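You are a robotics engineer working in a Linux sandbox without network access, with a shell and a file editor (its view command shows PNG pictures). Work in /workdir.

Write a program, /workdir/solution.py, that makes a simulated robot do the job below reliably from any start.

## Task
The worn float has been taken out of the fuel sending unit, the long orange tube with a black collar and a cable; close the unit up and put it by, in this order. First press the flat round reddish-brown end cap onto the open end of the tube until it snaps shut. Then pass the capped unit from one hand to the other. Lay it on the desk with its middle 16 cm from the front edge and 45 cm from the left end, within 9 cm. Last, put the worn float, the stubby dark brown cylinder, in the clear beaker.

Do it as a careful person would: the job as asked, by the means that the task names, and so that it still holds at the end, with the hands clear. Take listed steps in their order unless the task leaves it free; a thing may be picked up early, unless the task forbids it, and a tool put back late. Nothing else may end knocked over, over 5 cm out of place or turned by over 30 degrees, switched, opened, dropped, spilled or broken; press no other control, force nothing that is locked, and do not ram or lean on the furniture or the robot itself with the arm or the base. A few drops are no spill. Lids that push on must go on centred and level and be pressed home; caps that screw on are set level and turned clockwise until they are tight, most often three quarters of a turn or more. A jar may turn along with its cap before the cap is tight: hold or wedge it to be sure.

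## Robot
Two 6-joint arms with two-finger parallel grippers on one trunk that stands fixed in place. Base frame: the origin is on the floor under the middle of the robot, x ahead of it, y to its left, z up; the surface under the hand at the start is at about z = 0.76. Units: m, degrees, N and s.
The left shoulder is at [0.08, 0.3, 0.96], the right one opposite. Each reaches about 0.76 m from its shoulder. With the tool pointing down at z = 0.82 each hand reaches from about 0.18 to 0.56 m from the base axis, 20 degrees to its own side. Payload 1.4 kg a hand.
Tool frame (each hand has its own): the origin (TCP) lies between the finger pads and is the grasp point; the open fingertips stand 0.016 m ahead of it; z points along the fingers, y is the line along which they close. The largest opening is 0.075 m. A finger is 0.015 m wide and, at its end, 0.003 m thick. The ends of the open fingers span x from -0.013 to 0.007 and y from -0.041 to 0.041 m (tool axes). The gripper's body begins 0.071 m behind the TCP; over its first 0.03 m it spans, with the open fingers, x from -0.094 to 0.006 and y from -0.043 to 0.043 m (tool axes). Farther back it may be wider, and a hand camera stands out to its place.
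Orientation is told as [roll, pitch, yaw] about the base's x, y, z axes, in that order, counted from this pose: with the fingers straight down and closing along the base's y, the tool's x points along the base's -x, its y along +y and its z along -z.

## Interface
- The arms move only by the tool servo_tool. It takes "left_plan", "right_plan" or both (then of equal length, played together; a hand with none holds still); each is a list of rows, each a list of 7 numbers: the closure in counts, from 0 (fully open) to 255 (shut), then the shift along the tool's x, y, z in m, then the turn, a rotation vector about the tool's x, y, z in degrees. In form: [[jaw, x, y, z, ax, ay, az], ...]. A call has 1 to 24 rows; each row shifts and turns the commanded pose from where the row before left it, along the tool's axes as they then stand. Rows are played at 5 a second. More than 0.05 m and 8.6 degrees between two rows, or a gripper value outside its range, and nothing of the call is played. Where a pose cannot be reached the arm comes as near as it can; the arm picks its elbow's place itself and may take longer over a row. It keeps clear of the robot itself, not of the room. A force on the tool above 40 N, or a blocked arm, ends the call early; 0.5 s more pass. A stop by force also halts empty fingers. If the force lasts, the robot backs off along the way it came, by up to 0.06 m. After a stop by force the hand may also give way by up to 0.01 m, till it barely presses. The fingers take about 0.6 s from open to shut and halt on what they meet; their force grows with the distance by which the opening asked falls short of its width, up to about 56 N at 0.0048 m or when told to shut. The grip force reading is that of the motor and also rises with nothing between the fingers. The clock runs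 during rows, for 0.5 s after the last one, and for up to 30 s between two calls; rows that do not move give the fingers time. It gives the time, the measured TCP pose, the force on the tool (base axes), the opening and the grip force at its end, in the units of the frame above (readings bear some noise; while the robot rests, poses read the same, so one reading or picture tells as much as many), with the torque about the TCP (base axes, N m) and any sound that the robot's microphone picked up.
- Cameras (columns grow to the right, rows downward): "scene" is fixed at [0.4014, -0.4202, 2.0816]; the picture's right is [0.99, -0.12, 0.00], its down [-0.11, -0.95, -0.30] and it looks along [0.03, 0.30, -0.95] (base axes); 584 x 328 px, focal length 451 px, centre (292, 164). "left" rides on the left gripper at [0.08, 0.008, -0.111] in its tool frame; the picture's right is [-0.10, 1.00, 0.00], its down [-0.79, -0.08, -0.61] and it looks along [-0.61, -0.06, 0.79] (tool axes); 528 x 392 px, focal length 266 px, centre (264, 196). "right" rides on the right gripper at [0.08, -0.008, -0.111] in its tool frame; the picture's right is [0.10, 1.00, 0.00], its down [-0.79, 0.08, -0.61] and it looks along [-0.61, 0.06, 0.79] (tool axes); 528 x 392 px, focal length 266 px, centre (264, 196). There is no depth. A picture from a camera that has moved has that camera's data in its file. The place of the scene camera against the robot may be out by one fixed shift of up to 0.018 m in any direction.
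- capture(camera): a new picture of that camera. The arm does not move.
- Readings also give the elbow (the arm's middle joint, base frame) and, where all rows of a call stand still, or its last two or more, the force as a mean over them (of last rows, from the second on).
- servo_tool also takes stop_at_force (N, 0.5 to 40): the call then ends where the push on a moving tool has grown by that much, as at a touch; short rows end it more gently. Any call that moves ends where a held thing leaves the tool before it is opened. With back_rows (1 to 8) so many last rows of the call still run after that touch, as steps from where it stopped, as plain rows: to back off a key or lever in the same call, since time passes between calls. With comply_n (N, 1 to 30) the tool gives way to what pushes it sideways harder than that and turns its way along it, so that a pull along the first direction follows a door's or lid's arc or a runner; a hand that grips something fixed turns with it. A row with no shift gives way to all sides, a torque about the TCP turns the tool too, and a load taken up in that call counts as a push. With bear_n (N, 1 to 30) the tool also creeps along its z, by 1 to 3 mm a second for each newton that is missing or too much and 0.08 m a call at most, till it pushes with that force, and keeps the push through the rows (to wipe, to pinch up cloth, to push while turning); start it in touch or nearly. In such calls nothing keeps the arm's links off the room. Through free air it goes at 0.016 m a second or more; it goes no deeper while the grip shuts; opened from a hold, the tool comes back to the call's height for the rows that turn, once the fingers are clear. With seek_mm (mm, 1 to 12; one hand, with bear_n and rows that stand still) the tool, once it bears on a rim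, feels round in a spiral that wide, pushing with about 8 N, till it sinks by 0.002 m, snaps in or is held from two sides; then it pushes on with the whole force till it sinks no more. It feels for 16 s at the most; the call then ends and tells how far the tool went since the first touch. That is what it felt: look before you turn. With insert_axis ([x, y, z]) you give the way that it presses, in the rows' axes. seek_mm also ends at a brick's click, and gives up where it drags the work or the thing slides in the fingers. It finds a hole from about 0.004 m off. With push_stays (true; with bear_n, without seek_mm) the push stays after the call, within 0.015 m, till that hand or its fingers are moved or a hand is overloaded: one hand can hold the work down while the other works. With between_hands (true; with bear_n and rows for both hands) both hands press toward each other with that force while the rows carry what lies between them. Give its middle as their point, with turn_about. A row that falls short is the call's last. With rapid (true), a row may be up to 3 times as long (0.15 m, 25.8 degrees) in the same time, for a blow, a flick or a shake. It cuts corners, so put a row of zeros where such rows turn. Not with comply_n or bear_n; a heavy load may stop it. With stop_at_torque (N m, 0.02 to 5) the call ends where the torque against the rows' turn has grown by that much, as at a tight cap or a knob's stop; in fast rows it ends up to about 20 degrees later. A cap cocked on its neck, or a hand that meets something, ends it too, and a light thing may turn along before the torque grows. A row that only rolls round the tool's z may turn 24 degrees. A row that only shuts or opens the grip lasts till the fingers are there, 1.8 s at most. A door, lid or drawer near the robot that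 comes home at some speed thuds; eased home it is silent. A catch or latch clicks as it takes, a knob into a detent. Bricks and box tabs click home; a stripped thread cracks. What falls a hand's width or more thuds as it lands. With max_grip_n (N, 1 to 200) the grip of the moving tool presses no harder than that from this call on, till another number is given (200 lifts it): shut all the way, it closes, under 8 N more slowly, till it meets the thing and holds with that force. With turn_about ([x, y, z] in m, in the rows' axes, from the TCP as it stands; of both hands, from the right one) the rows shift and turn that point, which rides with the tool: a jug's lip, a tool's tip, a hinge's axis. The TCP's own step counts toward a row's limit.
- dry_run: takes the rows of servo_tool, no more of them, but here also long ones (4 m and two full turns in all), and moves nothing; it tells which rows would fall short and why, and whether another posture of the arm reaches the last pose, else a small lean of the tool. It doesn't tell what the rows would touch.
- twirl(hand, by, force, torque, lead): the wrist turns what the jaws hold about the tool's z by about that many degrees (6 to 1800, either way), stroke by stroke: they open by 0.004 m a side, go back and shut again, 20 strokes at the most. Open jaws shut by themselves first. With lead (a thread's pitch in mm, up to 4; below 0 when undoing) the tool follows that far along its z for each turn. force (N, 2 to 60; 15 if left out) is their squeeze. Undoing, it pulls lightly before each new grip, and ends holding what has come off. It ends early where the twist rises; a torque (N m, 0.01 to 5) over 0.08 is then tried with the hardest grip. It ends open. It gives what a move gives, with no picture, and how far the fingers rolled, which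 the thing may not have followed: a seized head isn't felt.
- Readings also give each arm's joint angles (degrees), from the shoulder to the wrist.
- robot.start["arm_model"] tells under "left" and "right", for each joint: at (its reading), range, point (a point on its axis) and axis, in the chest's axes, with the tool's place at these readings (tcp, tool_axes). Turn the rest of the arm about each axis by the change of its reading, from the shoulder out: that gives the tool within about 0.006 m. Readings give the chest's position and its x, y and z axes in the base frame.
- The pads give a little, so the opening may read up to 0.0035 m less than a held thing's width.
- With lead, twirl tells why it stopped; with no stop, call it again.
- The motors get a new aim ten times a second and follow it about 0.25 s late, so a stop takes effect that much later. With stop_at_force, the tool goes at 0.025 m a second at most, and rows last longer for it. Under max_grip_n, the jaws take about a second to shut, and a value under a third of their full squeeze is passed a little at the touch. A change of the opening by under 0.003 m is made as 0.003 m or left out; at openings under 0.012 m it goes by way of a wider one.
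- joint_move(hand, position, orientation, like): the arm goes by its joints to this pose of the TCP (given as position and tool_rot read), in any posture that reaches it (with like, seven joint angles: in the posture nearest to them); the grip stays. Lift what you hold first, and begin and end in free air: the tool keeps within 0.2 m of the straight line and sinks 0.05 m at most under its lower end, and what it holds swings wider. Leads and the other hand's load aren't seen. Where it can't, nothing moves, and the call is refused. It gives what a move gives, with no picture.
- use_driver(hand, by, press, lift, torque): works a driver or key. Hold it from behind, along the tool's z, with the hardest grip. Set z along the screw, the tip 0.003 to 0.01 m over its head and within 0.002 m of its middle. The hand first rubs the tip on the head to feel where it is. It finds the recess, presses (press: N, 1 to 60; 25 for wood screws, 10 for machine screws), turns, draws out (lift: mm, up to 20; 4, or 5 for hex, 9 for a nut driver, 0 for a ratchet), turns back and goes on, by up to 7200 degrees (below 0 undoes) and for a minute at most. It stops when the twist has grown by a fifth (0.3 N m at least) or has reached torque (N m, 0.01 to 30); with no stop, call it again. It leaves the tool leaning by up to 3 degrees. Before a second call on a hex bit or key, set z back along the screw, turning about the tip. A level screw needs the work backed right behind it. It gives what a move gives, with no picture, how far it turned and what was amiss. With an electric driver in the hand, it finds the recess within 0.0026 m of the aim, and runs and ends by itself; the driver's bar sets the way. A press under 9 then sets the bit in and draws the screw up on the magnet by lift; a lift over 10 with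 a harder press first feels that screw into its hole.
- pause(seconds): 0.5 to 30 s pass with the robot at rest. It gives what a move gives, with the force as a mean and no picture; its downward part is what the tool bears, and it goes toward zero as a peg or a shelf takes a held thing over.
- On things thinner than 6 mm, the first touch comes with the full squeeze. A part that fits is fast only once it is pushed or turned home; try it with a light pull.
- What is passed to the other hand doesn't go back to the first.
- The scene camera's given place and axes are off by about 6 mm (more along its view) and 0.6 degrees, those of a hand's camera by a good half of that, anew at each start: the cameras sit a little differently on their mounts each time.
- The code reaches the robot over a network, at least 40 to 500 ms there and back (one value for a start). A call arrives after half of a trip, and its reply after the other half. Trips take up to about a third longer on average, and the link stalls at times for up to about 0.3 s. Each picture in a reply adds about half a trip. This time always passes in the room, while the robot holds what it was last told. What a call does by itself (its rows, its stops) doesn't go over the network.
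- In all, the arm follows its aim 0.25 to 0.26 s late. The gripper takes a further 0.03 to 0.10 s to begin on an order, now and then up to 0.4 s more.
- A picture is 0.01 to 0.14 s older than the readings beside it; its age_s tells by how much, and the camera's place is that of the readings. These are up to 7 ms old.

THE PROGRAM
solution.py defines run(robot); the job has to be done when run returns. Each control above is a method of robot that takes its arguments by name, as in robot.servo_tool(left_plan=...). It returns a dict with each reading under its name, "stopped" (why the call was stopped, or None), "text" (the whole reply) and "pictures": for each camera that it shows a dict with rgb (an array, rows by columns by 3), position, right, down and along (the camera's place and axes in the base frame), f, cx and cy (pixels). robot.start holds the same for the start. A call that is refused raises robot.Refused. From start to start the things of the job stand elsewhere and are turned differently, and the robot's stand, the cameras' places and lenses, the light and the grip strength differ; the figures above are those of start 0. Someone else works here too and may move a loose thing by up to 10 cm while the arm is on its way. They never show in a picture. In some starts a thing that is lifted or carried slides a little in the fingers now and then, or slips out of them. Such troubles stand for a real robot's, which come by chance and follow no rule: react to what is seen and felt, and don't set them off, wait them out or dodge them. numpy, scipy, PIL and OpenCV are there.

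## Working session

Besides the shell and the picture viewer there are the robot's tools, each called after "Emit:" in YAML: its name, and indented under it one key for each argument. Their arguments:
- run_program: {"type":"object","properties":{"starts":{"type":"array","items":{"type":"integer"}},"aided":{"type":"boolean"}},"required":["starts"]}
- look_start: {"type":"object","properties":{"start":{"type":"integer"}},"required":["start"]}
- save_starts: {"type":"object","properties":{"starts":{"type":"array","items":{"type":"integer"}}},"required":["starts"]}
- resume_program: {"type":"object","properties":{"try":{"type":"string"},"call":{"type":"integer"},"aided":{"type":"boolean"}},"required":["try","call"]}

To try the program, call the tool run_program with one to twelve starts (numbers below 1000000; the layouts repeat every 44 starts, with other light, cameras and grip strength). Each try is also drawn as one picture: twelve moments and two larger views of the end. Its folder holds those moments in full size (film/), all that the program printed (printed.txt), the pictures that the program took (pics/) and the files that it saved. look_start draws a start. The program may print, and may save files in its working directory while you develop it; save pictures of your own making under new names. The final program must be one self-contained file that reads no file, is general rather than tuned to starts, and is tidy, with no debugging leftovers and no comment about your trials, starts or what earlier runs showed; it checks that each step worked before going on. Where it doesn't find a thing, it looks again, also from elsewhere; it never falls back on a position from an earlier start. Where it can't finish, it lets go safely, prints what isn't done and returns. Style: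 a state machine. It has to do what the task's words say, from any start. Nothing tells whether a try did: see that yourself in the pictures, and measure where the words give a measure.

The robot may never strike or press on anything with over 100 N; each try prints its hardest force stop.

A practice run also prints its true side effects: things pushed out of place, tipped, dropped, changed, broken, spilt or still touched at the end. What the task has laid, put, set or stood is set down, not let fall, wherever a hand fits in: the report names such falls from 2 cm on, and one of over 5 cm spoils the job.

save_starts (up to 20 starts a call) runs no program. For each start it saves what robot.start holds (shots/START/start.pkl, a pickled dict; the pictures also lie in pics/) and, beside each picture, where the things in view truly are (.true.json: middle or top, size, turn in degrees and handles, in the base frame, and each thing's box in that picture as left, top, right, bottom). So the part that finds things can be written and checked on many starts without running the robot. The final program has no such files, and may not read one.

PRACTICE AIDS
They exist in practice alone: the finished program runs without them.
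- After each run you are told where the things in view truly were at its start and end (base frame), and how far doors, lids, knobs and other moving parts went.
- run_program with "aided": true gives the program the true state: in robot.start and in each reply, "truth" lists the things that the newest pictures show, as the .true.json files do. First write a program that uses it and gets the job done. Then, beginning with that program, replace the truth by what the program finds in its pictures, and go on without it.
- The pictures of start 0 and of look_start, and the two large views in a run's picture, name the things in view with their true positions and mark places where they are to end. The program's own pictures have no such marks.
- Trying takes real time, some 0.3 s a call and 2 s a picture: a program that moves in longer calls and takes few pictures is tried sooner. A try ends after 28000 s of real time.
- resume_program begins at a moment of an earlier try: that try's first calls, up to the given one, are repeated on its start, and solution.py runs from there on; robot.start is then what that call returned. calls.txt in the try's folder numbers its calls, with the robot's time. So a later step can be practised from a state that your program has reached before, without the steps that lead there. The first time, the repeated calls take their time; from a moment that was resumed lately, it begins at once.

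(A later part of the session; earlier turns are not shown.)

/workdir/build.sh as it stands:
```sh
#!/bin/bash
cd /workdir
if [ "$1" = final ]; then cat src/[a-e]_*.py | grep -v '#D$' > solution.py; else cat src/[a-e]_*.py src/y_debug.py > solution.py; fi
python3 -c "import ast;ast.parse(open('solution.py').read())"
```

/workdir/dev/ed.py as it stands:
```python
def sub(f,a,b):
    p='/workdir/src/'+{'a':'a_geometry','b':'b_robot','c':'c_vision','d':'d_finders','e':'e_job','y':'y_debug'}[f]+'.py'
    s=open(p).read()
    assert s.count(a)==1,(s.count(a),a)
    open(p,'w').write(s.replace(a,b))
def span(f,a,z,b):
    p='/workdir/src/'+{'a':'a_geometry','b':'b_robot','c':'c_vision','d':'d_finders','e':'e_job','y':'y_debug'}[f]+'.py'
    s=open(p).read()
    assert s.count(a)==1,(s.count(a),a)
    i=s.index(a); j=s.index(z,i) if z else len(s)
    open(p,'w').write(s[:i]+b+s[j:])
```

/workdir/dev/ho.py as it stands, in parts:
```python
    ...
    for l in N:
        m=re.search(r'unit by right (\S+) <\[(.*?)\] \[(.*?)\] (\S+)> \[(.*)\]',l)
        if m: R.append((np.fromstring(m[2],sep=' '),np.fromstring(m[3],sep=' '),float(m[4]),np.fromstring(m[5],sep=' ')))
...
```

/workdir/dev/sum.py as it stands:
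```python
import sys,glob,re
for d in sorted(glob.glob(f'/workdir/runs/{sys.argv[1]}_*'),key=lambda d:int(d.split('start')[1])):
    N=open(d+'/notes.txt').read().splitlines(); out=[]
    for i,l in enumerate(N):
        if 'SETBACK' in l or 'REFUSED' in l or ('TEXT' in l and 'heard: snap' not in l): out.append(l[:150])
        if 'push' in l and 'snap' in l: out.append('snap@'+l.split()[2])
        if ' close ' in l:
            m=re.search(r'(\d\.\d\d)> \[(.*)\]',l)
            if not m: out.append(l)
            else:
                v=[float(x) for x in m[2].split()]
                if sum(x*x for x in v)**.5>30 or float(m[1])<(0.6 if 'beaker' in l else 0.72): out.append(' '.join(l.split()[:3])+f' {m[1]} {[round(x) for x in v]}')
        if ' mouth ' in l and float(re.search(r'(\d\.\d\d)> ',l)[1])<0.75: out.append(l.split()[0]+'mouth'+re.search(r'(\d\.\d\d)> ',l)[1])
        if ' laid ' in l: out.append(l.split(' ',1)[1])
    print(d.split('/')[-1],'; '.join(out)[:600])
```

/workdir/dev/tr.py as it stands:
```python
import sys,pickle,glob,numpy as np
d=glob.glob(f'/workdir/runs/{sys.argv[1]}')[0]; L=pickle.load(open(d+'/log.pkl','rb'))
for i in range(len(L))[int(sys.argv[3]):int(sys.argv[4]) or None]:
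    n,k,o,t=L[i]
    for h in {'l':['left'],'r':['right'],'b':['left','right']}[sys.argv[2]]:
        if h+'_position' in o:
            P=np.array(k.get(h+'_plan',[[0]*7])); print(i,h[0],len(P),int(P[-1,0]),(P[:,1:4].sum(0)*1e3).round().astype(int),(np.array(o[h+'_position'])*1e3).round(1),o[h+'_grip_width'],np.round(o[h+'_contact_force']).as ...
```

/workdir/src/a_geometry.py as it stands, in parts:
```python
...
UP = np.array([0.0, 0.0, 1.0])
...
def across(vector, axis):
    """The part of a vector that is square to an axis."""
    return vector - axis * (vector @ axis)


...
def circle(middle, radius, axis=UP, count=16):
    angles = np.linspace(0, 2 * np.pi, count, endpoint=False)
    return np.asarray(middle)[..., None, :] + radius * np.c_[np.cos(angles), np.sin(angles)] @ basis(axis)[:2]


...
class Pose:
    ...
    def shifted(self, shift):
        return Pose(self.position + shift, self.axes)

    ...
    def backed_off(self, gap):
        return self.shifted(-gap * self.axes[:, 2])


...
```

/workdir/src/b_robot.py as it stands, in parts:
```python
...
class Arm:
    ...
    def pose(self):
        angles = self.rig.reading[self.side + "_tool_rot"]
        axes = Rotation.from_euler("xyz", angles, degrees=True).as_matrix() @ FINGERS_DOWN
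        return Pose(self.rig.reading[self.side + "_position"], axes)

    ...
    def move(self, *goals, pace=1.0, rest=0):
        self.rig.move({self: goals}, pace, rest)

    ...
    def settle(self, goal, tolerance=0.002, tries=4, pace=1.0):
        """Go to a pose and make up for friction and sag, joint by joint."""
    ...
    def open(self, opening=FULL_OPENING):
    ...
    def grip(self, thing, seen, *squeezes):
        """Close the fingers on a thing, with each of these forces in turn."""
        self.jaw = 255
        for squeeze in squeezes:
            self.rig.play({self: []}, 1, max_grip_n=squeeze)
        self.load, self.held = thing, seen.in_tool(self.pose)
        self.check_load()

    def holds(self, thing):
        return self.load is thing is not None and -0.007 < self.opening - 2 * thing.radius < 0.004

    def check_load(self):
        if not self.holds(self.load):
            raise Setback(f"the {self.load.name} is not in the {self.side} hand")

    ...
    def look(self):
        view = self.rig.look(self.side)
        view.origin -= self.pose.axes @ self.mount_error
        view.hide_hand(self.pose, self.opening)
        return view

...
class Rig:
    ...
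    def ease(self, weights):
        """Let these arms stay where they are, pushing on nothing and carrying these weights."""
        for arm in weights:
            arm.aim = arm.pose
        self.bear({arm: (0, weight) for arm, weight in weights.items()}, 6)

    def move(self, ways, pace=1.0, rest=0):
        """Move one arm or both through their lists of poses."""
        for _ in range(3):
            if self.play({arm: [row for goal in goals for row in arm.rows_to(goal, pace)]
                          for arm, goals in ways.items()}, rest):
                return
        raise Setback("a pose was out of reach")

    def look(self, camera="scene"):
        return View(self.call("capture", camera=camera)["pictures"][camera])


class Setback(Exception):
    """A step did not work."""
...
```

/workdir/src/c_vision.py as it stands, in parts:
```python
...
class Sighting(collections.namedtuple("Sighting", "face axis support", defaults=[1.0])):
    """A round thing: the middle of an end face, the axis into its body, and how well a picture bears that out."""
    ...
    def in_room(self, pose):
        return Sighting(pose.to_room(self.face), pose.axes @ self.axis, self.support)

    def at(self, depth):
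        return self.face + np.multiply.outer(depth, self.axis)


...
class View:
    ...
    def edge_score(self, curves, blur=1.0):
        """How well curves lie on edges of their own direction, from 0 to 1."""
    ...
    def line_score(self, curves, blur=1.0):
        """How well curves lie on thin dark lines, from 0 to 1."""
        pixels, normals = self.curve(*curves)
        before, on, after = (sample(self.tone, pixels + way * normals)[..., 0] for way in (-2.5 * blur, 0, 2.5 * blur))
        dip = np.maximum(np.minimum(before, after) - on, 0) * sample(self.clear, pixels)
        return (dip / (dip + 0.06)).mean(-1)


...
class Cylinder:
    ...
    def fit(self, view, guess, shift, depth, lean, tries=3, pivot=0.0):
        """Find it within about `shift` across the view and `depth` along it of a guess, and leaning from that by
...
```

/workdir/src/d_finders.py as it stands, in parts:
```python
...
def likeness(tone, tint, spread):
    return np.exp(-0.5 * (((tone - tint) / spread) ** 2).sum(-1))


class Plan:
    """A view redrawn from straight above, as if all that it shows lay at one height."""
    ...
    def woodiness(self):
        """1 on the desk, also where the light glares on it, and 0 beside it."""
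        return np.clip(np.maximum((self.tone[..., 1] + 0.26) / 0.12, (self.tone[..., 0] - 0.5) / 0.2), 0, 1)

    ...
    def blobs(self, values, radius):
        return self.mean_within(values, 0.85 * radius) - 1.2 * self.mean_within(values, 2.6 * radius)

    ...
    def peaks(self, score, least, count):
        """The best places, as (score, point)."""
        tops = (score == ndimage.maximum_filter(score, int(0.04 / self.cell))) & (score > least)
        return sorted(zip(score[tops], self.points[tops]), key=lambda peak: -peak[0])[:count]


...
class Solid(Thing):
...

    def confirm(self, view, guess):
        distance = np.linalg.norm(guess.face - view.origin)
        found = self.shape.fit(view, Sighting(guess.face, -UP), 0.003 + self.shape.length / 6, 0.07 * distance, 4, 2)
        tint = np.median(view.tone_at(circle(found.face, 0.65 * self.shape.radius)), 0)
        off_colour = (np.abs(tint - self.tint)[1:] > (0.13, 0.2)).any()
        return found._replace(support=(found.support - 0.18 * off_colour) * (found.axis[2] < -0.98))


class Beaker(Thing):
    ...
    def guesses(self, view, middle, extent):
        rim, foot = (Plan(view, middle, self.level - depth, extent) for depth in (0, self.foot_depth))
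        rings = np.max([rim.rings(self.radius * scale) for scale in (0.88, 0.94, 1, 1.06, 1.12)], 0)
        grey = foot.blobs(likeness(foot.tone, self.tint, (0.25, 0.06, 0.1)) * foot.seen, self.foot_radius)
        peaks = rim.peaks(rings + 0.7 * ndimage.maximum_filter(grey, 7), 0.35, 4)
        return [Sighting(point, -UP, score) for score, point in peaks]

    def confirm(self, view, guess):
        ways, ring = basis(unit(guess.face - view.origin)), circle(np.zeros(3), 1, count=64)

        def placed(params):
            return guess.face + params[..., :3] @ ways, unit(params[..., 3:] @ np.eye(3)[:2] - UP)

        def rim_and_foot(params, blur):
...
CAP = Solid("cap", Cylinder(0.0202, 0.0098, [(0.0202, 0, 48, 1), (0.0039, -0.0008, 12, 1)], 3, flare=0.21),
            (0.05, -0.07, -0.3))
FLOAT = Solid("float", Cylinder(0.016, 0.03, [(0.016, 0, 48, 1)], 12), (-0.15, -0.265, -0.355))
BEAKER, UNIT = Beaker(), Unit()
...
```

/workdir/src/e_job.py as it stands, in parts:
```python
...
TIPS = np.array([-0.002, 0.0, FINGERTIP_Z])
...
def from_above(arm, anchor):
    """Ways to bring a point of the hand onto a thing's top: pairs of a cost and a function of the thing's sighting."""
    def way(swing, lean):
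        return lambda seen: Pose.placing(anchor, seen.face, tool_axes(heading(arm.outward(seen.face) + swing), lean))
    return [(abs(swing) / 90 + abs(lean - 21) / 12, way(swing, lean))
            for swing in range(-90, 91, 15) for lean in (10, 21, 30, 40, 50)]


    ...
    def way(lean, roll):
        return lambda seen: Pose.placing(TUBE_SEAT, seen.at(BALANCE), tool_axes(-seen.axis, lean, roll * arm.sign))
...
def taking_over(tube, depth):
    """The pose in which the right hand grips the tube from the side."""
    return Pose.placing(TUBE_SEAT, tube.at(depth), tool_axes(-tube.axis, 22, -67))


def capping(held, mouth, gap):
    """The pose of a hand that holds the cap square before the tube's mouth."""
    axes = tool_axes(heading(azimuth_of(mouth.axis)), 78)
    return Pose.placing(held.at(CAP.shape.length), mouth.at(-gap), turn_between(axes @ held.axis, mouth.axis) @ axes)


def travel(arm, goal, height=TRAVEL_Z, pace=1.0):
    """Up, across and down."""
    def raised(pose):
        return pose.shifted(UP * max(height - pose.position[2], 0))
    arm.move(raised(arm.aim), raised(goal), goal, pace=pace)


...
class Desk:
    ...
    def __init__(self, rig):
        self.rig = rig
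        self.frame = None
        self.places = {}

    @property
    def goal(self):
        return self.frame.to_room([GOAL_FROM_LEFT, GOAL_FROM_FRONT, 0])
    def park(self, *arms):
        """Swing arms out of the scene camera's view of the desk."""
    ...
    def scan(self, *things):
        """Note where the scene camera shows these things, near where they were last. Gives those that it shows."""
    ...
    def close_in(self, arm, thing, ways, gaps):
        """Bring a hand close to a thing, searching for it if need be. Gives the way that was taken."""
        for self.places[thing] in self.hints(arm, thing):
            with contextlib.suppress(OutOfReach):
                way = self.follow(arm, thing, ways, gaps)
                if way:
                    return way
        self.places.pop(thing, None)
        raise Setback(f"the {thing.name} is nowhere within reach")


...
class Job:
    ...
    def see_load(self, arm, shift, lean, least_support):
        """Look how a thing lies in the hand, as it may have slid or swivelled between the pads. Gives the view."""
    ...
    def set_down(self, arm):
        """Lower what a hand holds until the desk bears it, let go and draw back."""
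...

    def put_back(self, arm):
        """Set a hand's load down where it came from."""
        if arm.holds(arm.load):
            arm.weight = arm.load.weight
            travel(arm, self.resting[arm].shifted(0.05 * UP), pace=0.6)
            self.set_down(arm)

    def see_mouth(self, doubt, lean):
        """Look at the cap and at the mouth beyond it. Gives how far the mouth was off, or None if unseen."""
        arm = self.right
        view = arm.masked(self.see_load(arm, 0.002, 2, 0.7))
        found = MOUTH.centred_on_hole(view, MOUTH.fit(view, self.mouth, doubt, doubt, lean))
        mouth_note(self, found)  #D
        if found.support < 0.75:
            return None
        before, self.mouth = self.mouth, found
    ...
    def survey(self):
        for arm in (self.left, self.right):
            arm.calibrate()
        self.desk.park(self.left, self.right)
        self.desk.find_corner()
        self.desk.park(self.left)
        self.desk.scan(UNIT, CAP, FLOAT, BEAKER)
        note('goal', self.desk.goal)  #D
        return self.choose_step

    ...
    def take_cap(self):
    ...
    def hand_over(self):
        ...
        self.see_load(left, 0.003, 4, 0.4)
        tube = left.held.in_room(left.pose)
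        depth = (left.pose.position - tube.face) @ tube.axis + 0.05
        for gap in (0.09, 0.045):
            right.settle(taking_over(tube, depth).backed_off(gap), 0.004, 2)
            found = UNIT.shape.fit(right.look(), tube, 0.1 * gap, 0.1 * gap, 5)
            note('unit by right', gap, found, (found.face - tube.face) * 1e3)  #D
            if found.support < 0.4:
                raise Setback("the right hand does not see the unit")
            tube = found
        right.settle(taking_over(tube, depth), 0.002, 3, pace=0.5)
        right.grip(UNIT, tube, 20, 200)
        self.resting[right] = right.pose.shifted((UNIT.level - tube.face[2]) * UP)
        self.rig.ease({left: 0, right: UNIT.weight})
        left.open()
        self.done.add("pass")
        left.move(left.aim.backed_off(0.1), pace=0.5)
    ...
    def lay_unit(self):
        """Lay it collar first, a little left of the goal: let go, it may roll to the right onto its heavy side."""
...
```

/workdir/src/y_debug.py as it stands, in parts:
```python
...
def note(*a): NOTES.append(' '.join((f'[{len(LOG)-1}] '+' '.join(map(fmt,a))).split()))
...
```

```bash
cd /workdir && python3 - <<'E'
exec(open('dev/ed.py').read())
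# beaker guesses
span('d','''        rim, foot = (Plan(view, middle, self.level - depth, extent)''','''    def confirm(self, view, guess):
        ways, ring''','''        rim, foot = (Plan(view, middle, self.level - depth, extent) for depth in (0, self.foot_depth))
        rings = np.max([rim.rings(self.radius * scale) for scale in (0.88, 0.94, 1, 1.06, 1.12)], 0)
        grey = foot.blobs(likeness(foot.tone, self.tint, (0.25, 0.06, 0.1)) * foot.seen, self.foot_radius)
        score = 0.5 * rings + 0.35 * ndimage.maximum_filter(grey, 7) + 0.2 * cv2.blur(rim.woodiness(), (51, 51))
        cells, spokes = score > max(np.sort(score, None)[-8000], 0.3), circle(np.zeros(3), 1, count=40)
        if cells.any():
            tops, tangents = rim.points[cells][:, None], np.cross(UP, spokes)
            score[cells] += (0.5 * view.line_score((tops + self.radius * spokes, tangents), 0.9)
                             + 0.7 * view.edge_score((tops - 0.089 * UP + 0.031 * spokes, tangents), 0.7))
        return [Sighting(point, -UP, merit) for merit, point in rim.peaks(score, 0.65, 4)]

''')
# desk: misses
sub('e','''        self.places = {}

''','''        self.places = {}
        self.misses = collections.Counter()

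''')
sub('e','''        self.places.pop(thing, None)
        raise Setback(f"the {thing.name} is nowhere within reach")''','''        self.places.pop(thing, None)
        self.misses[arm, thing] += 1
        raise Setback(f"the {thing.name} is nowhere within the {arm.side} hand's reach")''')
sub('e','''    def put_back(self, arm):
        """Set a hand's load down where it came from."""
        if arm.holds(arm.load):
            arm.weight = arm.load.weight
            travel(arm, self.resting[arm].shifted(0.05 * UP), pace=0.6)
            self.set_down(arm)
''','''    def put_back(self, arm):
        """Set a hand's load down where it came from, and clear the way."""
        if arm.holds(arm.load):
            arm.weight = arm.load.weight
            travel(arm, self.resting[arm].shifted(0.05 * UP), pace=0.6)
            self.set_down(arm)
            self.desk.park(arm)

    def float_arms(self):
        """Both arms, the better one for the float first: it has missed less, has the float, or is nearer."""
        spots = [self.desk.places[thing].face for thing in (FLOAT, BEAKER) if thing in self.desk.places]
        return sorted((self.right, self.left), key=lambda arm: (
            self.desk.misses[arm, FLOAT] + self.desk.misses[arm, BEAKER], arm.load is not FLOAT,
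            max((np.linalg.norm(spot - arm.shoulder) for spot in spots), default=0)))
''')
span('e','''        self.desk.scan(UNIT, CAP, FLOAT, BEAKER)
        note('goal\'''','''    def take_cap(self):''','''        self.desk.scan(UNIT, CAP, FLOAT, BEAKER)
        note('goal', self.desk.goal)  #D
        return self.place_beaker

    def place_beaker(self):
        """The hands have to keep clear of the beaker, so look closer if the scene camera shows it only faintly."""
        if BEAKER not in self.desk.places or self.desk.places[BEAKER].support < 0.92:
            with contextlib.suppress(Setback):
                self.desk.close_in(self.right, BEAKER, from_above(self.right, TIPS), (0.11,))
            self.desk.park(self.right)
        return self.choose_step

    def choose_step(self):
        if self.desk.frame is None:
            return self.survey
        if "cap" not in self.done and self.right.load is not CAP:
            return self.take_cap
        if "lay" not in self.done and UNIT not in (self.left.load, self.right.load):
            return self.take_unit
        for step, state in (("cap", self.brace_unit), ("pass", self.offer_unit), ("lay", self.lay_unit)):
            if step not in self.done:
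                return state
        if "float" not in self.done:
            return self.put_float if self.float_arms()[0].load is FLOAT else self.take_float
        return None

    def recover(self):
        """Find out what each hand still holds, and draw the hands back, the empty ones first and all the way."""
        if self.left.holds(UNIT) and self.right.load is UNIT:
            self.right.open()
        for arm in sorted((self.right, self.left), key=lambda arm: arm.holds(arm.load)):
            arm.push = np.zeros(3)
            arm.move(arm.pose, rest=2)
            if arm.jaw == 255 and not arm.holds(arm.load):
                arm.open(arm.opening + 0.008)
            arm.move(arm.aim.backed_off(0.05 if arm.load else 0.1), pace=0.4)
            if not arm.load:
                self.desk.park(arm)
        if self.right.load is UNIT:
            self.done.add("pass")
        return self.choose_step

''')
sub('e','''        if self.left.load:
            self.desk.park(arm)
            self.put_back(self.left)
            self.desk.park(self.left)
''','''        self.put_back(self.left)
''')
sub('e','''    def hand_over(self):
        left, right, options''','''    def offer_unit(self):
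        """Hold the unit level before the right hand, with the left hand rolled out of its way."""
        left, right, options''')
span('e','''        self.see_load(left, 0.003, 4, 0.4)
        tube = left.held.in_room(left.pose)''','''    def lay_unit(self):''','''        return self.take_over

    def take_over(self):
        """Grip the tube beside the left hand. A grip that is narrower than the left one's has caught only its edge."""
        left, right = self.left, self.right
        self.see_load(left, 0.003, 4, 0.4)
        tube = left.held.in_room(left.pose)
        depth = (left.pose.position - tube.face) @ tube.axis + 0.05
        for gap, doubt, lean in ((0.09, 0.012, 4), (0.045, 0.004, 1.5)):
            right.settle(taking_over(tube, depth).backed_off(gap), 0.004, 2)
            found = UNIT.shape.fit(right.look(), tube, doubt, doubt, lean, pivot=depth)
            note('unit by right', gap, found, (found.face - tube.face) * 1e3)  #D
            if found.support < 0.35 or np.linalg.norm(across(found.at(depth) - tube.face, tube.axis)) > 3.5 * doubt:
                raise Setback("the right hand does not see the unit")
            tube = found
        right.settle(taking_over(tube, depth), 0.002, 3, pace=0.5)
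        right.grip(UNIT, tube, 20, 200)
        note('openings', left.opening, right.opening)  #D
        if right.opening < left.opening - 0.001:
            raise Setback("the right hand has no sure hold of the unit")
        self.resting[right] = right.pose.shifted((UNIT.level - tube.face[2]) * UP)
        return self.give_over

    def give_over(self):
        left, right = self.left, self.right
        self.rig.ease({left: 0, right: UNIT.weight})
        left.open()
        left.move(left.aim.backed_off(0.1), pace=0.5)
        right.check_load()
        self.done.add("pass")
        self.desk.park(left)
        return self.choose_step

''')
span('e','''        spots = [self.desk.places[thing].face for thing in (FLOAT, BEAKER) if thing in self.desk.places]
        arm = min(''','''        arm.open(0.052)''','''        arm, other = self.float_arms()
        self.put_back(other)
''')
sub('e','''        arm = self.left if self.left.load is FLOAT else self.right
''','''        arm = self.float_arms()[0]
''')
sub('e','''        for shift in (0 * UP, 0.025 * UP, -0.025 * np.cross(UP, self.mouth.axis), 0.025 * np.cross(UP, self.mouth.axis)):
            arm.settle(capping(arm.held, self.mouth, 0.07).shifted(shift), 0.0045, 2)''','''        for way in (0 * UP, UP, np.cross(self.mouth.axis, UP), np.cross(UP, self.mouth.axis)):
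            arm.settle(capping(arm.held, self.mouth, 0.07).shifted(0.025 * way), 0.0045, 2)''')
E
python3 dev/lint.py; python3 dev/sc.py; grep -n "check_load" src/*.py
```

```text
undefined set()
unknown attrs []
unused defs ['truth']
unused globals ['RIG']
cap 119 bad [] true [1.002 1.073 1.145] false [0.716 0.789 0.833]
float 121 bad [(24, 2), (51, 1), (132, 2), (161, 1)] true [0.971 1.04  1.131] false [0.92  1.011 1.047]
beaker 121 bad [(0, 9), (44, 9), (47, 9), (103, 9), (113, 9), (122, 9), (129, 9), (132, 9), (134, 9), (135, 9), (146, 9), (147, 9)] true [0.    0.792 1.136] false [0.751 0.801 0.851]
41.076256275177
src/b_robot.py:160:        self.check_load()
src/b_robot.py:165:    def check_load(self):
src/e_job.py:216:        arm.check_load()
src/e_job.py:229:        arm.check_load()
src/e_job.py:371:        left.check_load()
src/e_job.py:493:        right.check_load()
```

```bash
cd /workdir && python3 - <<'E'
exec(open('dev/ed.py').read())
sub('b','''raise Setback(f"the {self.load.name} is not in the {self.side} hand")''','''raise Setback(f"the {self.side} hand does not hold what it should")''')
E
./build.sh && python3 dev/lint.py
```

```text
undefined set()
unknown attrs []
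unused defs ['truth']
unused globals ['RIG']
```

Emit:
run_program:
  starts: [36,38,21]

```text
start 36: the program ran to its end; ended at 179 s after 129 calls; force stops 0; side effects: none; picture: runs/043_start36/film.png
truly, at the start (base frame, m): fuel sending unit middle [0.43, 0.219, 0.794], turned -156.0 degrees; desk front top [0.443, -0.288, 0.76], turned -87.0 degrees; old sender float middle [0.333, -0.167, 0.775], turned -75.0 degrees; lab beaker middle [0.558, -0.271, 0.807], turned -97.0 degrees; sender connector middle [0.334, 0.174, 0.767], turned 70.0 degrees; connector latch middle [0.318, 0.163, 0.767], turned to -0.0 degrees (shut 0.0, open 14.0); sender cable middle [0.495, 0.139, 0.782]; sender end cap middle [0.43, -0.039, 0.765], turned -87.0 degrees; fuse holder cap middle [0.683, -0.247, 0.821], turned -87.0 degrees; tester switch middle [0.681, -0.207, 0.814], turned to -10.0 degrees (shut -10.0, open 10.0); fuse dish middle [0.706, -0.339, 0.77], turned -87.0 degrees; fuel gauge tester middle [0.709, -0.194, 0.795], turned -87.0 degrees; test probe middle [0.593, -0.018, 0.768], turned 111.0 degrees; test probe middle [0.619, -0.025, 0.768], turned 107.0 degrees; tester battery middle [0.749, -0.147, 0.796], turned -87.0 degrees; black lead plug middle [0.687, 0.027, 0.797], turned -67.0 degrees
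truly, at the end (base frame, m): fuel sending unit middle [0.465, 0.05, 0.795], turned 124.0 degrees; desk front top [0.443, -0.288, 0.76], turned -87.0 degrees; old sender float middle [0.559, -0.267, 0.779], turned -98.0 degrees; lab beaker middle [0.558, -0.271, 0.807], turned -97.0 degrees
truly, parts that move: connector latch turns from 0 (shut) to 14 (open) degrees: -0 at the start, -0 to -0 on the way, -0 at the end; tester switch turns from -10 (shut) to 10 (open) degrees: -10 at the start, -10 to -10 on the way, -10 at the end; multimeter dial turns from 0 (shut) to 135 (open) degrees: 0 at the start, 0 to 0 on the way, 0 at the end; fuel gauge needle turns from 0 (shut) to 100 (open) degrees: -0 at the start, -0 to -0 on the way, -0 at the end; caliper slider slides from 0 (shut) to 150 (open) mm: 0 at the start, 0 to 0 on the way, 0 at the end; keyboard tray slides from 0 (shut) to 280 (open) mm: 0 at the start, 0 to 0 on the way, 0 at the end; monitor power key slides from 0 (shut) to 1 (open) mm: -0 at the start, -0 to -0 on the way, -0 at the end

start 38: the program ran to its end; ended at 182 s after 136 calls; force stops 0; side effects: none; picture: runs/043_start38/film.png
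truly, at the start (base frame, m): fuel sending unit middle [0.49, 0.23, 0.794], turned -153.0 degrees; desk front top [0.532, -0.275, 0.76], turned -84.0 degrees; old sender float middle [0.525, -0.096, 0.775], turned 176.0 degrees; lab beaker middle [0.507, -0.2, 0.807], turned 17.0 degrees; sender connector middle [0.397, 0.18, 0.767], turned 73.0 degrees; connector latch middle [0.381, 0.169, 0.767], turned to -0.0 degrees (shut 0.0, open 14.0); sender cable middle [0.559, 0.154, 0.782]; sender end cap middle [0.504, -0.027, 0.765], turned -84.0 degrees; keyboard tray middle [0.607, -0.146, 0.648], slid to 0.0 (shut 0.0, open 0.28); fuse holder cap middle [0.769, -0.22, 0.821], turned -84.0 degrees; tester switch middle [0.765, -0.18, 0.814], turned to -10.0 degrees (shut -10.0, open 10.0); test probe middle [0.666, 0.003, 0.768], turned 114.0 degrees; fuse dish middle [0.798, -0.311, 0.77], turned -84.0 degrees; fuel gauge tester middle [0.792, -0.166, 0.795], turned -84.0 degrees; test probe middle [0.692, -0.003, 0.768], turned 110.0 degrees; black lead plug middle [0.757, 0.054, 0.797], turned -64.0 degrees
truly, at the end (base frame, m): fuel sending unit middle [0.536, 0.086, 0.795], turned 120.0 degrees; desk front top [0.532, -0.275, 0.76], turned -84.0 degrees; old sender float middle [0.501, -0.2, 0.779], turned -165.0 degrees; lab beaker middle [0.507, -0.2, 0.807], turned 16.0 degrees
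truly, parts that move: connector latch turns from 0 (shut) to 14 (open) degrees: -0 at the start, -0 to -0 on the way, -0 at the end; keyboard tray slides from 0 (shut) to 280 (open) mm: 0 at the start, 0 to 0 on the way, 0 at the end; tester switch turns from -10 (shut) to 10 (open) degrees: -10 at the start, -10 to -10 on the way, -10 at the end; multimeter dial turns from 0 (shut) to 135 (open) degrees: 0 at the start, 0 to 0 on the way, 0 at the end

start 21: the program ran to its end; ended at 99 s after 66 calls; force stops 0; side effects: none; picture: runs/043_start21/film.png
truly, at the start (base frame, m): fuel sending unit middle [0.258, 0.427, 0.794], turned -128.0 degrees; desk front top [0.575, 0.03, 0.76], turned -50.0 degrees; old sender float middle [0.47, 0.257, 0.775], turned 138.0 degrees; lab beaker middle [0.434, 0.085, 0.807], turned 71.0 degrees; sender cable middle [0.357, 0.403, 0.782]; sender end cap middle [0.413, 0.22, 0.765], turned -50.0 degrees; test probe middle [0.53, 0.335, 0.768], turned 148.0 degrees; test probe middle [0.555, 0.345, 0.768], turned 144.0 degrees; keyboard middle [0.483, 0.215, 0.669], turned -49.0 degrees; black lead plug middle [0.577, 0.428, 0.797], turned -30.0 degrees; red lead plug middle [0.612, 0.416, 0.797], turned -30.0 degrees; multimeter dial middle [0.616, 0.465, 0.801], turned to 0.0 degrees (shut 0.0, open 135.0); keyboard tray middle [0.565, 0.179, 0.648], slid to 0.0 (shut 0.0, open 0.28); test lead middle [0.609, 0.478, 0.764]; multimeter middle [0.623, 0.478, 0.78], turned -30.0 degrees; test lead middle [0.626, 0.489, 0.766]
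truly, at the end (base frame, m): fuel sending unit middle [0.258, 0.427, 0.794], turned 146.0 degrees; desk front top [0.575, 0.03, 0.76], turned -50.0 degrees; old sender float middle [0.47, 0.257, 0.775], turned 138.0 degrees; lab beaker middle [0.434, 0.085, 0.807], turned 71.0 degrees; sender cable middle [0.355, 0.406, 0.786]; sender connector middle [0.209, 0.331, 0.768], turned 109.0 degrees; test probe middle [0.53, 0.335, 0.768], turned 148.0 degrees; sender end cap middle [0.415, 0.223, 0.765], turned -50.0 degrees; test probe middle [0.555, 0.345, 0.768], turned 144.0 degrees; multimeter dial middle [0.616, 0.465, 0.801], turned to 0.0 degrees (shut 0.0, open 135.0); red lead plug middle [0.612, 0.416, 0.797], turned -30.0 degrees; test lead middle [0.609, 0.478, 0.764]; multimeter middle [0.623, 0.478, 0.78], turned -30.0 degrees; test lead middle [0.626, 0.489, 0.766]
truly, parts that move: multimeter dial turns from 0 (shut) to 135 (open) degrees: 0 at the start, 0 to 0 on the way, 0 at the end; keyboard tray slides from 0 (shut) to 280 (open) mm: 0 at the start, 0 to 0 on the way, 0 at the end; caliper slider slides from 0 (shut) to 150 (open) mm: 0 at the start, 0 to 0 on the way, 0 at the end; tester switch turns from -10 (shut) to 10 (open) degrees: -10 at the start, -10 to -10 on the way, -10 at the end
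take_unit: the unit is stuck fast and would have to be forced
Not done: press the cap onto the tube
Not done: pass the unit to the other hand
Not done: lay the unit at its place
Not done: put the float in the beaker
```

```bash
cd /workdir && python3 dev/sum.py 043; cat runs/043_start21/notes.txt | cut -c1-170 | tail -25; python3 dev/tr.py 043_start21 l 28 56 | cut -c1-200
```

```text
043_start21 [22] close cap 0.79 [-16, 27, 11]; [50] SETBACK the unit is stuck fast and would have to be forced
043_start36 [51]mouth0.73; [54]mouth0.66; [56]mouth0.69; snap@18; laid [10.4 -8.4 32.2]; laid [10.3 -8.4 32.4]
043_start38 snap@15; laid [10.4 10.8 37.5]; laid [16.1 8.3 35.2]
[19] scan unit <[331.1 465.9 798. ] [-0.801 -0.597 -0.045] 0.52>
[19] scan cap <[422.3 214.5 769.8] [-0. -0. -1.] 1.15>
[19] scan float <[478.3 252.9 790. ] [-0. -0. -1.] 1.22>
[19] scan beaker <[443.5 84.1 854. ] [-0. -0. -1.] 1.20>
[19] goal [0.357 0.337 0.76 ]
[19] STATE place_beaker
[19] STATE take_cap
[22] close cap <[406.3 241.6 780.9] [-0.011 0.041 -0.999] 0.79> [-16.1 27. 11.1]
[24] close cap <[407.3 237.4 778.2] [-0.013 0.046 -0.999] 0.82> [ 1. -4.2 -2.7]
[26] close cap <[410.5 232.5 778.1] [-0.019 0.051 -0.999] 0.77> [ 3.2 -4.9 -0.1]
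[35] cap in right 0.0439 <[-0.2 -0.1 11.9] [0.625 0.051 0.779] 0.76> was <[ 0.1 -1.8 10.7] [0.642 0.042 0.766] 0.77>
[37] scan unit <[332.3 466.6 798.2] [-0.798 -0.6 -0.063] 0.43>
[37] scan float <[478.3 252.9 790. ] [-0. -0. -1.] 1.22>
[37] scan beaker <[443.5 84.1 854. ] [-0. -0. -1.] 1.20>
[37] STATE take_unit
[40] close unit <[332.4 494.5 798.9] [-0.772 -0.629 -0.095] 0.89> [ 0.1 27.9 0.8]
[42] close unit <[329.2 494.6 798.6] [-0.768 -0.633 -0.099] 0.88> [-3.2 0. -0.4]
[44] close unit <[327.9 492. 798.6] [-0.771 -0.629 -0.101] 0.94> [-1.2 -2.6 0. ]
[50] SETBACK the unit is stuck fast and would have to be forced
[50] STATE give_up
[56] lower [ 0.6 -0.8 9.9] -0.0025 [-1.6, -2.3, 1.4]
[57] lower [0.9 0.1 4.4] -0.002 [0.0, 0.8, 1.9]
[58] lower [1.1 0.4 0.5] 0.0001 [-3.5, -5.7, 3.4]
[59] lower [1.7 1.7 0.7] 0.0063 [4.1, 4.8, 4.0]
[60] lower [ 2.2 1.4 -0.3] 0.0113 [-4.4, -5.6, 5.4]
28 l 1 0 [0 0 0] [221.9 530.6 962.5] 0.075 [-1  1  1] [-55  11  96  72  90   0]
29 l 1 0 [0 0 0] [221.9 530.6 962.5] 0.075 [1 0 1] [-55  11  96  72  90   0]
30 l 1 0 [0 0 0] [221.9 530.6 962.5] 0.075 [0 1 2] [-55  11  96  72  90   0]
31 l 1 0 [0 0 0] [221.9 530.6 962.5] 0.075 [0 0 1] [-55  11  96  72  90   0]
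32 l 1 0 [0 0 0] [221.9 530.6 962.5] 0.075 [0 0 2] [-55  11  96  72  90   0]
33 l 1 0 [0 0 0] [221.9 530.6 962.5] 0.075 [0 0 2] [-55  11  96  72  90   0]
34 l 1 0 [0 0 0] [221.9 530.6 962.5] 0.075 [-1  1  1] [-55  11  96  72  90   0]
36 l 1 0 [0 0 0] [222.  530.6 962.5] 0.075 [0 0 1] [-55  11  96  72  90   0]
38 l 1 0 [0 0 0] [221.9 530.6 962.5] 0.075 [ 0 -1  1] [-55  11  96  72  90   0]
39 l 6 0 [ 68 -89  25] [244.8 422.1 933.9] 0.075 [1 2 1] [-38 -15 128  52  84   0]
41 l 3 0 [-11  19  87] [266.8 451.  855. ] 0.075 [ 1 -1  3] [-40  -3 137  29  84   0]
43 l 2 0 [ 3  2 40] [275.  454.8 815.6] 0.075 [-2  0  2] [-39   5 140  17  84   1]
45 l 3 0 [ 3 -2 29] [283.1 454.4 788. ] 0.075 [0 0 2] [-38  12 141  10  84   2]
46 l 1 255 [0 0 0] [282.4 454.3 787.4] 0.0432 [0 0 1] [-38  12 141  10  85   2]
47 l 1 255 [0 0 0] [282.2 454.5 787.4] 0.043 [-1  0  1] [-38  12 141  10  85   2]
48 l 3 255 [-17  -5 -29] [281.9 454.3 791.2] 0.043 [  8   5 -28] [-38  11 140  11  85   2]
49 l 7 255 [14  6 22] [282.2 455.1 787.9] 0.043 [-1 -1 -6] [-38  12 141  10  85   2]
50 l 1 61 [0 0 0] [279.3 452.6 788.1] 0.057 [-1  0 -3] [-38  12 141  11  85   2]
51 l 1 34 [0 0 0] [279.6 452.5 788.5] 0.0651 [-1 -1 -3] [-38  12 140  12  85   2]
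52 l 9 34 [ -60   79 -166] [220.2 525.1 959.3] 0.0651 [-4 -6 -3] [-55  10  98  71  90   0]
53 l 1 0 [0 0 0] [220.6 526.2 959.5] 0.0651 [-1 -4 -2] [-55  10  98  72  90   0]
54 l 1 0 [0 0 0] [220.6 526.2 959.5] 0.0651 [-2 -3 -2] [-55  10  98  72  90   0]
55 l 1 0 [0 0 0] [220.6 526.2 959.5] 0.0651 [-3 -4 -2] [-55  10  98  72  90   0]
```

View /workdir/runs/043_start21/film.png

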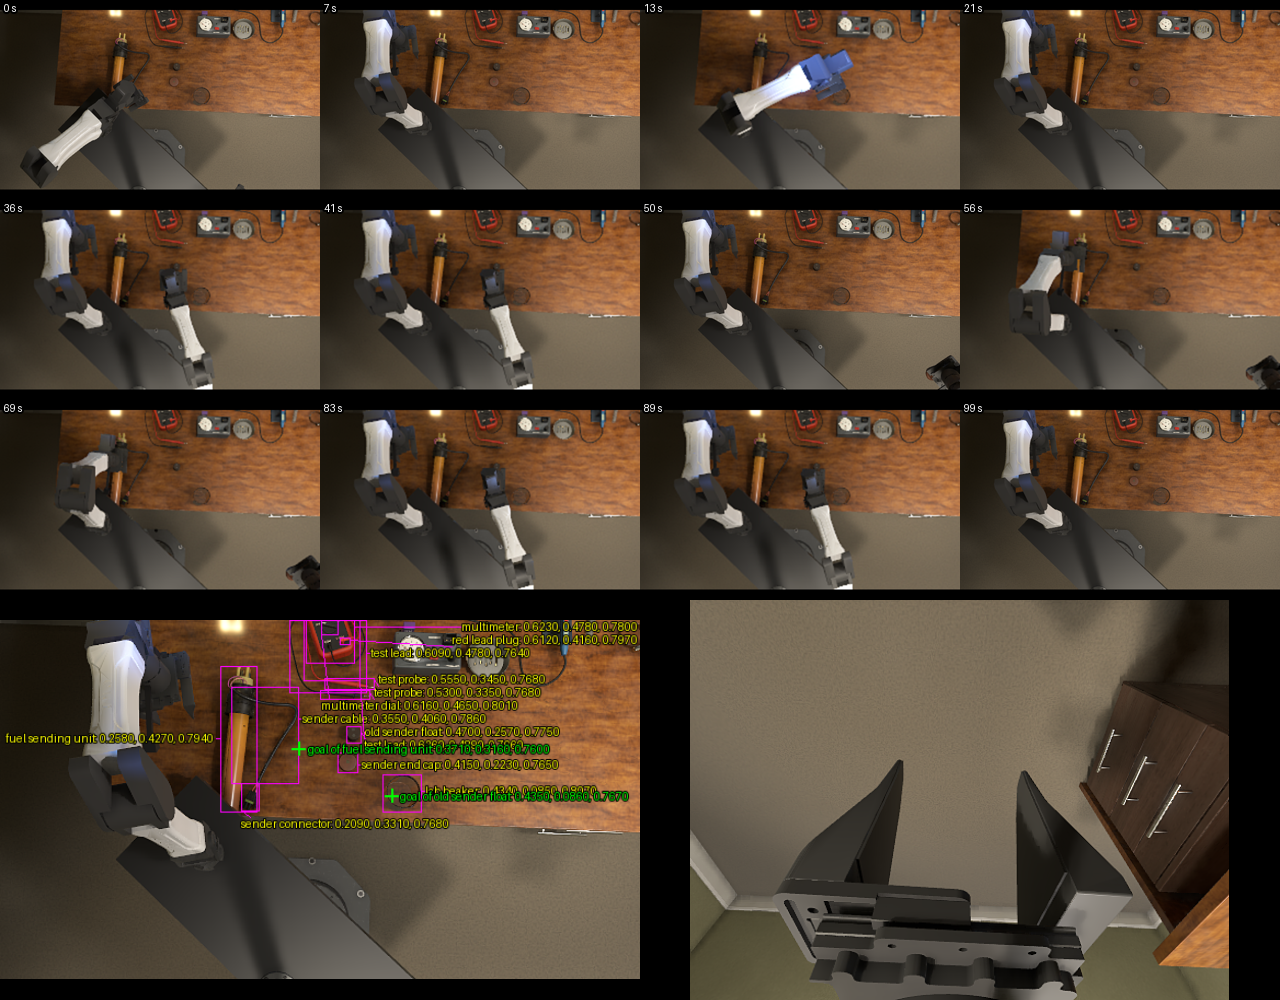

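```bash
cd /workdir && ls runs | grep -E "^0(38|39|40)"; cat src/x_test.py; for d in runs/039* runs/040*; do echo $d; head -40 $d/printed.txt | cut -c1-200; done
```

```text
def run(robot):
    rig=Rig(robot); L,R=rig.left,rig.right
    def dev(t):
        for a in(L,R): s,r=a.sent.step_to(a.pose); note(t,a.side,s*1e3,r,rig.reading['clock'])
    ways={}
    for arm in (L,R):
        reach = (arm.aim.position - arm.shoulder) * [1, 1, 0]
        unfolded = arm.aim.shifted(max(0.95 - arm.aim.position[2], 0) * UP + unit(reach) * max(0.27 - np.linalg.norm(reach), 0))
        aside = heading(55 * np.sign(arm.shoulder[1]))
        ways[arm] = unfolded, Pose(arm.shoulder * [1, 1, 0] + 0.28 * aside + 0.96 * UP, tool_axes(aside, 0))
    try: rig.move(ways)
    except Setback as e: note(e)
    dev('park'); rig.look()
    R.move(R.aim.shifted([0.05,0.05,0])); dev('moved')
    R.restart_here(); dev('restart')
    R.move(R.aim.shifted([0,0,0.03])); dev('up')
    R.move(R.aim.shifted([0,0,-0.03])); dev('down')
    R.weight=4; R.restart_here(); dev('restart w')
    R.weight=0; R.move(R.aim.shifted([0,0,0.03])); dev('up')
runs/039*
runs/040*head: cannot open 'runs/039*/printed.txt' for reading: No such file or directory
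head: cannot open 'runs/040*/printed.txt' for reading: No such file or directory
```

```bash
cd /workdir && ls runs | tail -50 | tr '\n' ' '; for d in runs/*65*; do echo; echo $d; ls $d; tail -30 $d/notes.txt | cut -c1-160; done
```

```text
028_start21 028_start7 028_start9 029_start11 029_start14 029_start17 029_start7 029_start9 030_start9 031_start11 031_start14 031_start17 031_start7 032_start11 032_start14 032_start17 032_start7 032_start9 033_start65 034_start19 034_start65 035_start19 035_start65 036_start22 037_start23 037_start24 037_start25 037_start26 037_start27 037_start28 037_start29 037_start30 037_start31 037_start32 037_start33 037_start34 041_start33 042_start30 042_start35 042_start36 042_start37 042_start38 042_start39 042_start40 042_start41 042_start42 042_start43 043_start21 043_start36 043_start38 
runs/033_start65
pics

runs/034_start65
calls.txt
film
film.png
fits.pkl
log.pkl
notes.txt
pics
printed.txt
solution.py
[0] STATE survey
[1] mount [ 0. 0.7 -1.8] 0.859
[2] mount [ 3.2 1.3 -2.6] 0.7949
[19] scan unit <[383.8 467.5 798.5] [ 0.789 -0.612 -0.06 ] 0.42>
[19] scan cap <[413.6 214.4 769.8] [-0. -0. -1.] 0.46>
[19] scan float <[469.6 248.4 790. ] [-0. -0. -1.] 0.63>
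[19] scan beaker <[437.6 82.4 854. ] [-0. -0. -1.] 0.95>
[19] goal [0.348 0.334 0.76 ]
[19] STATE take_cap
[22] close cap <[406. 240. 781.1] [-0.015 0.058 -0.998] 0.88> [-7.6 25.6 11.3]
[24] close cap <[409.6 234.6 777.8] [-0.009 0.056 -0.998] 0.91> [ 3.6 -5.4 -3.3]
[26] close cap <[410.6 232.1 777.8] [-0.018 0.063 -0.998] 0.85> [ 1. -2.5 -0. ]
[36] cap in right 0.0439 <[ 2.8 -0.6 10.9] [0.64 0.05 0.767] 0.90> was <[ 0.9 -1.9 11.2] [0.637 0.051 0.769] 0.85>
[37] STATE take_unit

runs/035_start65
calls.txt
film
film.png
fits.pkl
log.pkl
notes.txt
pics
printed.txt
solution.py
[51] TEXT ['stopped in row 3 (left hand): the force on the tool passed its limit at 43 N (the readings are from after the stop); the commanded pose is now the m
[52] SETBACK a move was stopped (stopped in row 3 (left hand): the force on the tool passed its limit at 43 N (the readings are from after the stop); the comman
[52] STATE recover
[56] TEXT ['stopped in row 4 (left hand): the force on the tool passed its limit at 43 N (the readings are from after the stop); the commanded pose is now the m
[57] SETBACK a move was stopped (stopped in row 4 (left hand): the force on the tool passed its limit at 43 N (the readings are from after the stop); the comman
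[57] STATE recover
[61] TEXT ['stopped in row 4 (left hand): the force on the tool passed its limit at 43 N (the readings are from after the stop); the commanded pose is now the m
[62] SETBACK a move was stopped (stopped in row 4 (left hand): the force on the tool passed its limit at 43 N (the readings are from after the stop); the comman
[62] STATE recover
[66] TEXT ['stopped in row 4 (left hand): the force on the tool passed its limit at 43 N (the readings are from after the stop); the commanded pose is now the m
[67] SETBACK a move was stopped (stopped in row 4 (left hand): the force on the tool passed its limit at 43 N (the readings are from after the stop); the comman
[67] STATE recover
[71] TEXT ['stopped in row 4 (left hand): the force on the tool passed its limit at 43 N (the readings are from after the stop); the commanded pose is now the m
[72] SETBACK a move was stopped (stopped in row 4 (left hand): the force on the tool passed its limit at 43 N (the readings are from after the stop); the comman
[72] STATE recover
[76] TEXT ['stopped in row 4 (left hand): the force on the tool passed its limit at 43 N (the readings are from after the stop); the commanded pose is now the m
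[77] SETBACK a move was stopped (stopped in row 4 (left hand): the force on the tool passed its limit at 43 N (the readings are from after the stop); the comman
[77] STATE recover
[81] TEXT ['stopped in row 4 (left hand): the force on the tool passed its limit at 43 N (the readings are from after the stop); the commanded pose is now the m
[82] SETBACK a move was stopped (stopped in row 4 (left hand): the force on the tool passed its limit at 43 N (the readings are from after the stop); the comman
[82] STATE recover
[86] TEXT ['stopped in row 4 (left hand): the force on the tool passed its limit at 42 N (the readings are from after the stop); the commanded pose is now the m
[87] SETBACK a move was stopped (stopped in row 4 (left hand): the force on the tool passed its limit at 42 N (the readings are from after the stop); the comman
[87] STATE recover
[91] TEXT ['stopped in row 4 (left hand): the force on the tool passed its limit at 43 N (the readings are from after the stop); the commanded pose is now the m
[92] SETBACK a move was stopped (stopped in row 4 (left hand): the force on the tool passed its limit at 43 N (the readings are from after the stop); the comman
[92] STATE give_up
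[97] lower [-17.7 0.5 -2.1] 0.006 [-3.0, -4.7, 9.6]
[98] lower [-17.6 0.9 -2.6] 0.0115 [-4.5, -6.6, 12.2]
[104] TEXT ['stopped in row 3 (left hand): the force on the tool passed its limit at 43 N (the readings are from after the stop); the commanded pose is now the tail: cannot open 'runs/033_start65/notes.txt' for reading: No such file or directory
```

```bash
cd /workdir && python3 dev/tr.py 035_start65 l 46 62 | cut -c1-200; grep -n -A22 "def take_unit" runs/035_start65/solution.py; python3 dev/show.py 2 0 0 528 392 1.2 043_start21:40,44,11,13
```

```text
47 l 3 0 [ 2 -1 29] [282.8 456.6 788.6] 0.075 [-1  1  3] [-39  11 141  10  84   2]
48 l 1 255 [0 0 0] [283.1 456.3 788.7] 0.0434 [1 1 2] [-39  11 141  10  84   2]
49 l 1 255 [0 0 0] [283.1 456.2 788.7] 0.0432 [1 1 1] [-39  11 141  10  84   2]
50 l 3 255 [-18  -5 -31] [283.3 455.  793.1] 0.0432 [  6   5 -28] [-39  11 140  11  84   2]
51 l 6 255 [-28 -10 -86] [283.2 456.4 791.3] 0.0433 [ 0  2 -9] [-38  11 140  11  85   2]
52 l 1 0 [0 0 0] [283.4 456.1 790.7] 0.0432 [ 1  0 -7] [-38  11 140  11  85   2]
53 l 1 0 [0 0 0] [283.4 456.  790.5] 0.0432 [ 2  1 -7] [-38  12 140  11  85   2]
54 l 1 0 [0 0 0] [283.4 456.  790.5] 0.0432 [ 0  1 -7] [-38  12 140  11  85   2]
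55 l 3 255 [0 0 1] [283.3 456.2 790.3] 0.0432 [ 0 -1 -4] [-38  12 140  11  85   2]
56 l 4 255 [ -1   0 -50] [282.8 456.8 791.3] 0.0433 [ 1 -2 -9] [-38  11 141  10  85   2]
57 l 1 0 [0 0 0] [283.3 456.5 790.7] 0.0433 [ 2  0 -6] [-38  11 141  10  85   2]
58 l 1 0 [0 0 0] [283.3 456.5 790.6] 0.0433 [ 2  0 -7] [-38  11 141  10  85   2]
59 l 1 0 [0 0 0] [283.3 456.5 790.5] 0.0433 [ 0  0 -7] [-38  11 141  10  85   2]
60 l 3 255 [0 0 1] [283.4 456.3 790.4] 0.0433 [-1  0 -5] [-38  11 141  10  85   2]
61 l 4 255 [ -1   0 -50] [283.  456.9 791.7] 0.0433 [  2   0 -11] [-39  10 142   9  85   2]
1165:    def take_unit(self):
1166-        arm = self.right if "pass" in self.done else self.left
1167-        arm.open()
1168-        way = self.desk.close_in(arm, UNIT, astride(arm), (0.15, 0.07, 0.03))
1169-        arm.settle(way(self.desk.places[UNIT]), 0.002, 3, pace=0.3)
1170-        self.pick_up(arm, UNIT, 20, 200)
1171-        arm.move(arm.aim.shifted(0.09 * UP), pace=0.5)
1172-        self.see_load(arm, 0.003, 3, 0.4)
1173-        return self.choose_step
1174-
1175-    def brace_unit(self):
1176-        """Tilt the unit, mouth up, and rest its other end on the desk, so that it stands firm against the push."""
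1177-        left, right, options = self.left, self.right, []
1178-        for x, y, swing in itertools.product(np.arange(-0.12, 0.07, 0.03), np.arange(-0.06, 0.16, 0.03), (0, 12, 24)):
1179-            mouth = Sighting(np.array([0.38 + x, 0.075 + y, DESK_Z + 0.216]), heading(60 + swing, -33))
1180-            pose = holding_unit(left.held, BALANCE, mouth.at(TUBE_LENGTH - BALANCE), heading(60 + swing, -41), 10)
1181-            foot = self.desk.frame.to_tool(mouth.at(UNIT_LENGTH))
1182-            if 0.05 < foot[0] < 0.38 and 0.05 < foot[1] < 0.3:
1183-                tightness = self.desk.tightness(mouth.at(np.linspace(0, UNIT_LENGTH, 12)), 0.07)
1184-                options.append((np.hypot(x, y) + swing / 400 + 3 * tightness, (pose, mouth)))
1185-        braced, self.mouth = cheapest(options, lambda option: left.reaches(option[0]) and right.reaches(
1186-            *(capping(right.held, option[1], gap) for gap in (-0.02, 0.07))), "for pressing the cap on")
1187-        note('brace', self.mouth)  #D
```

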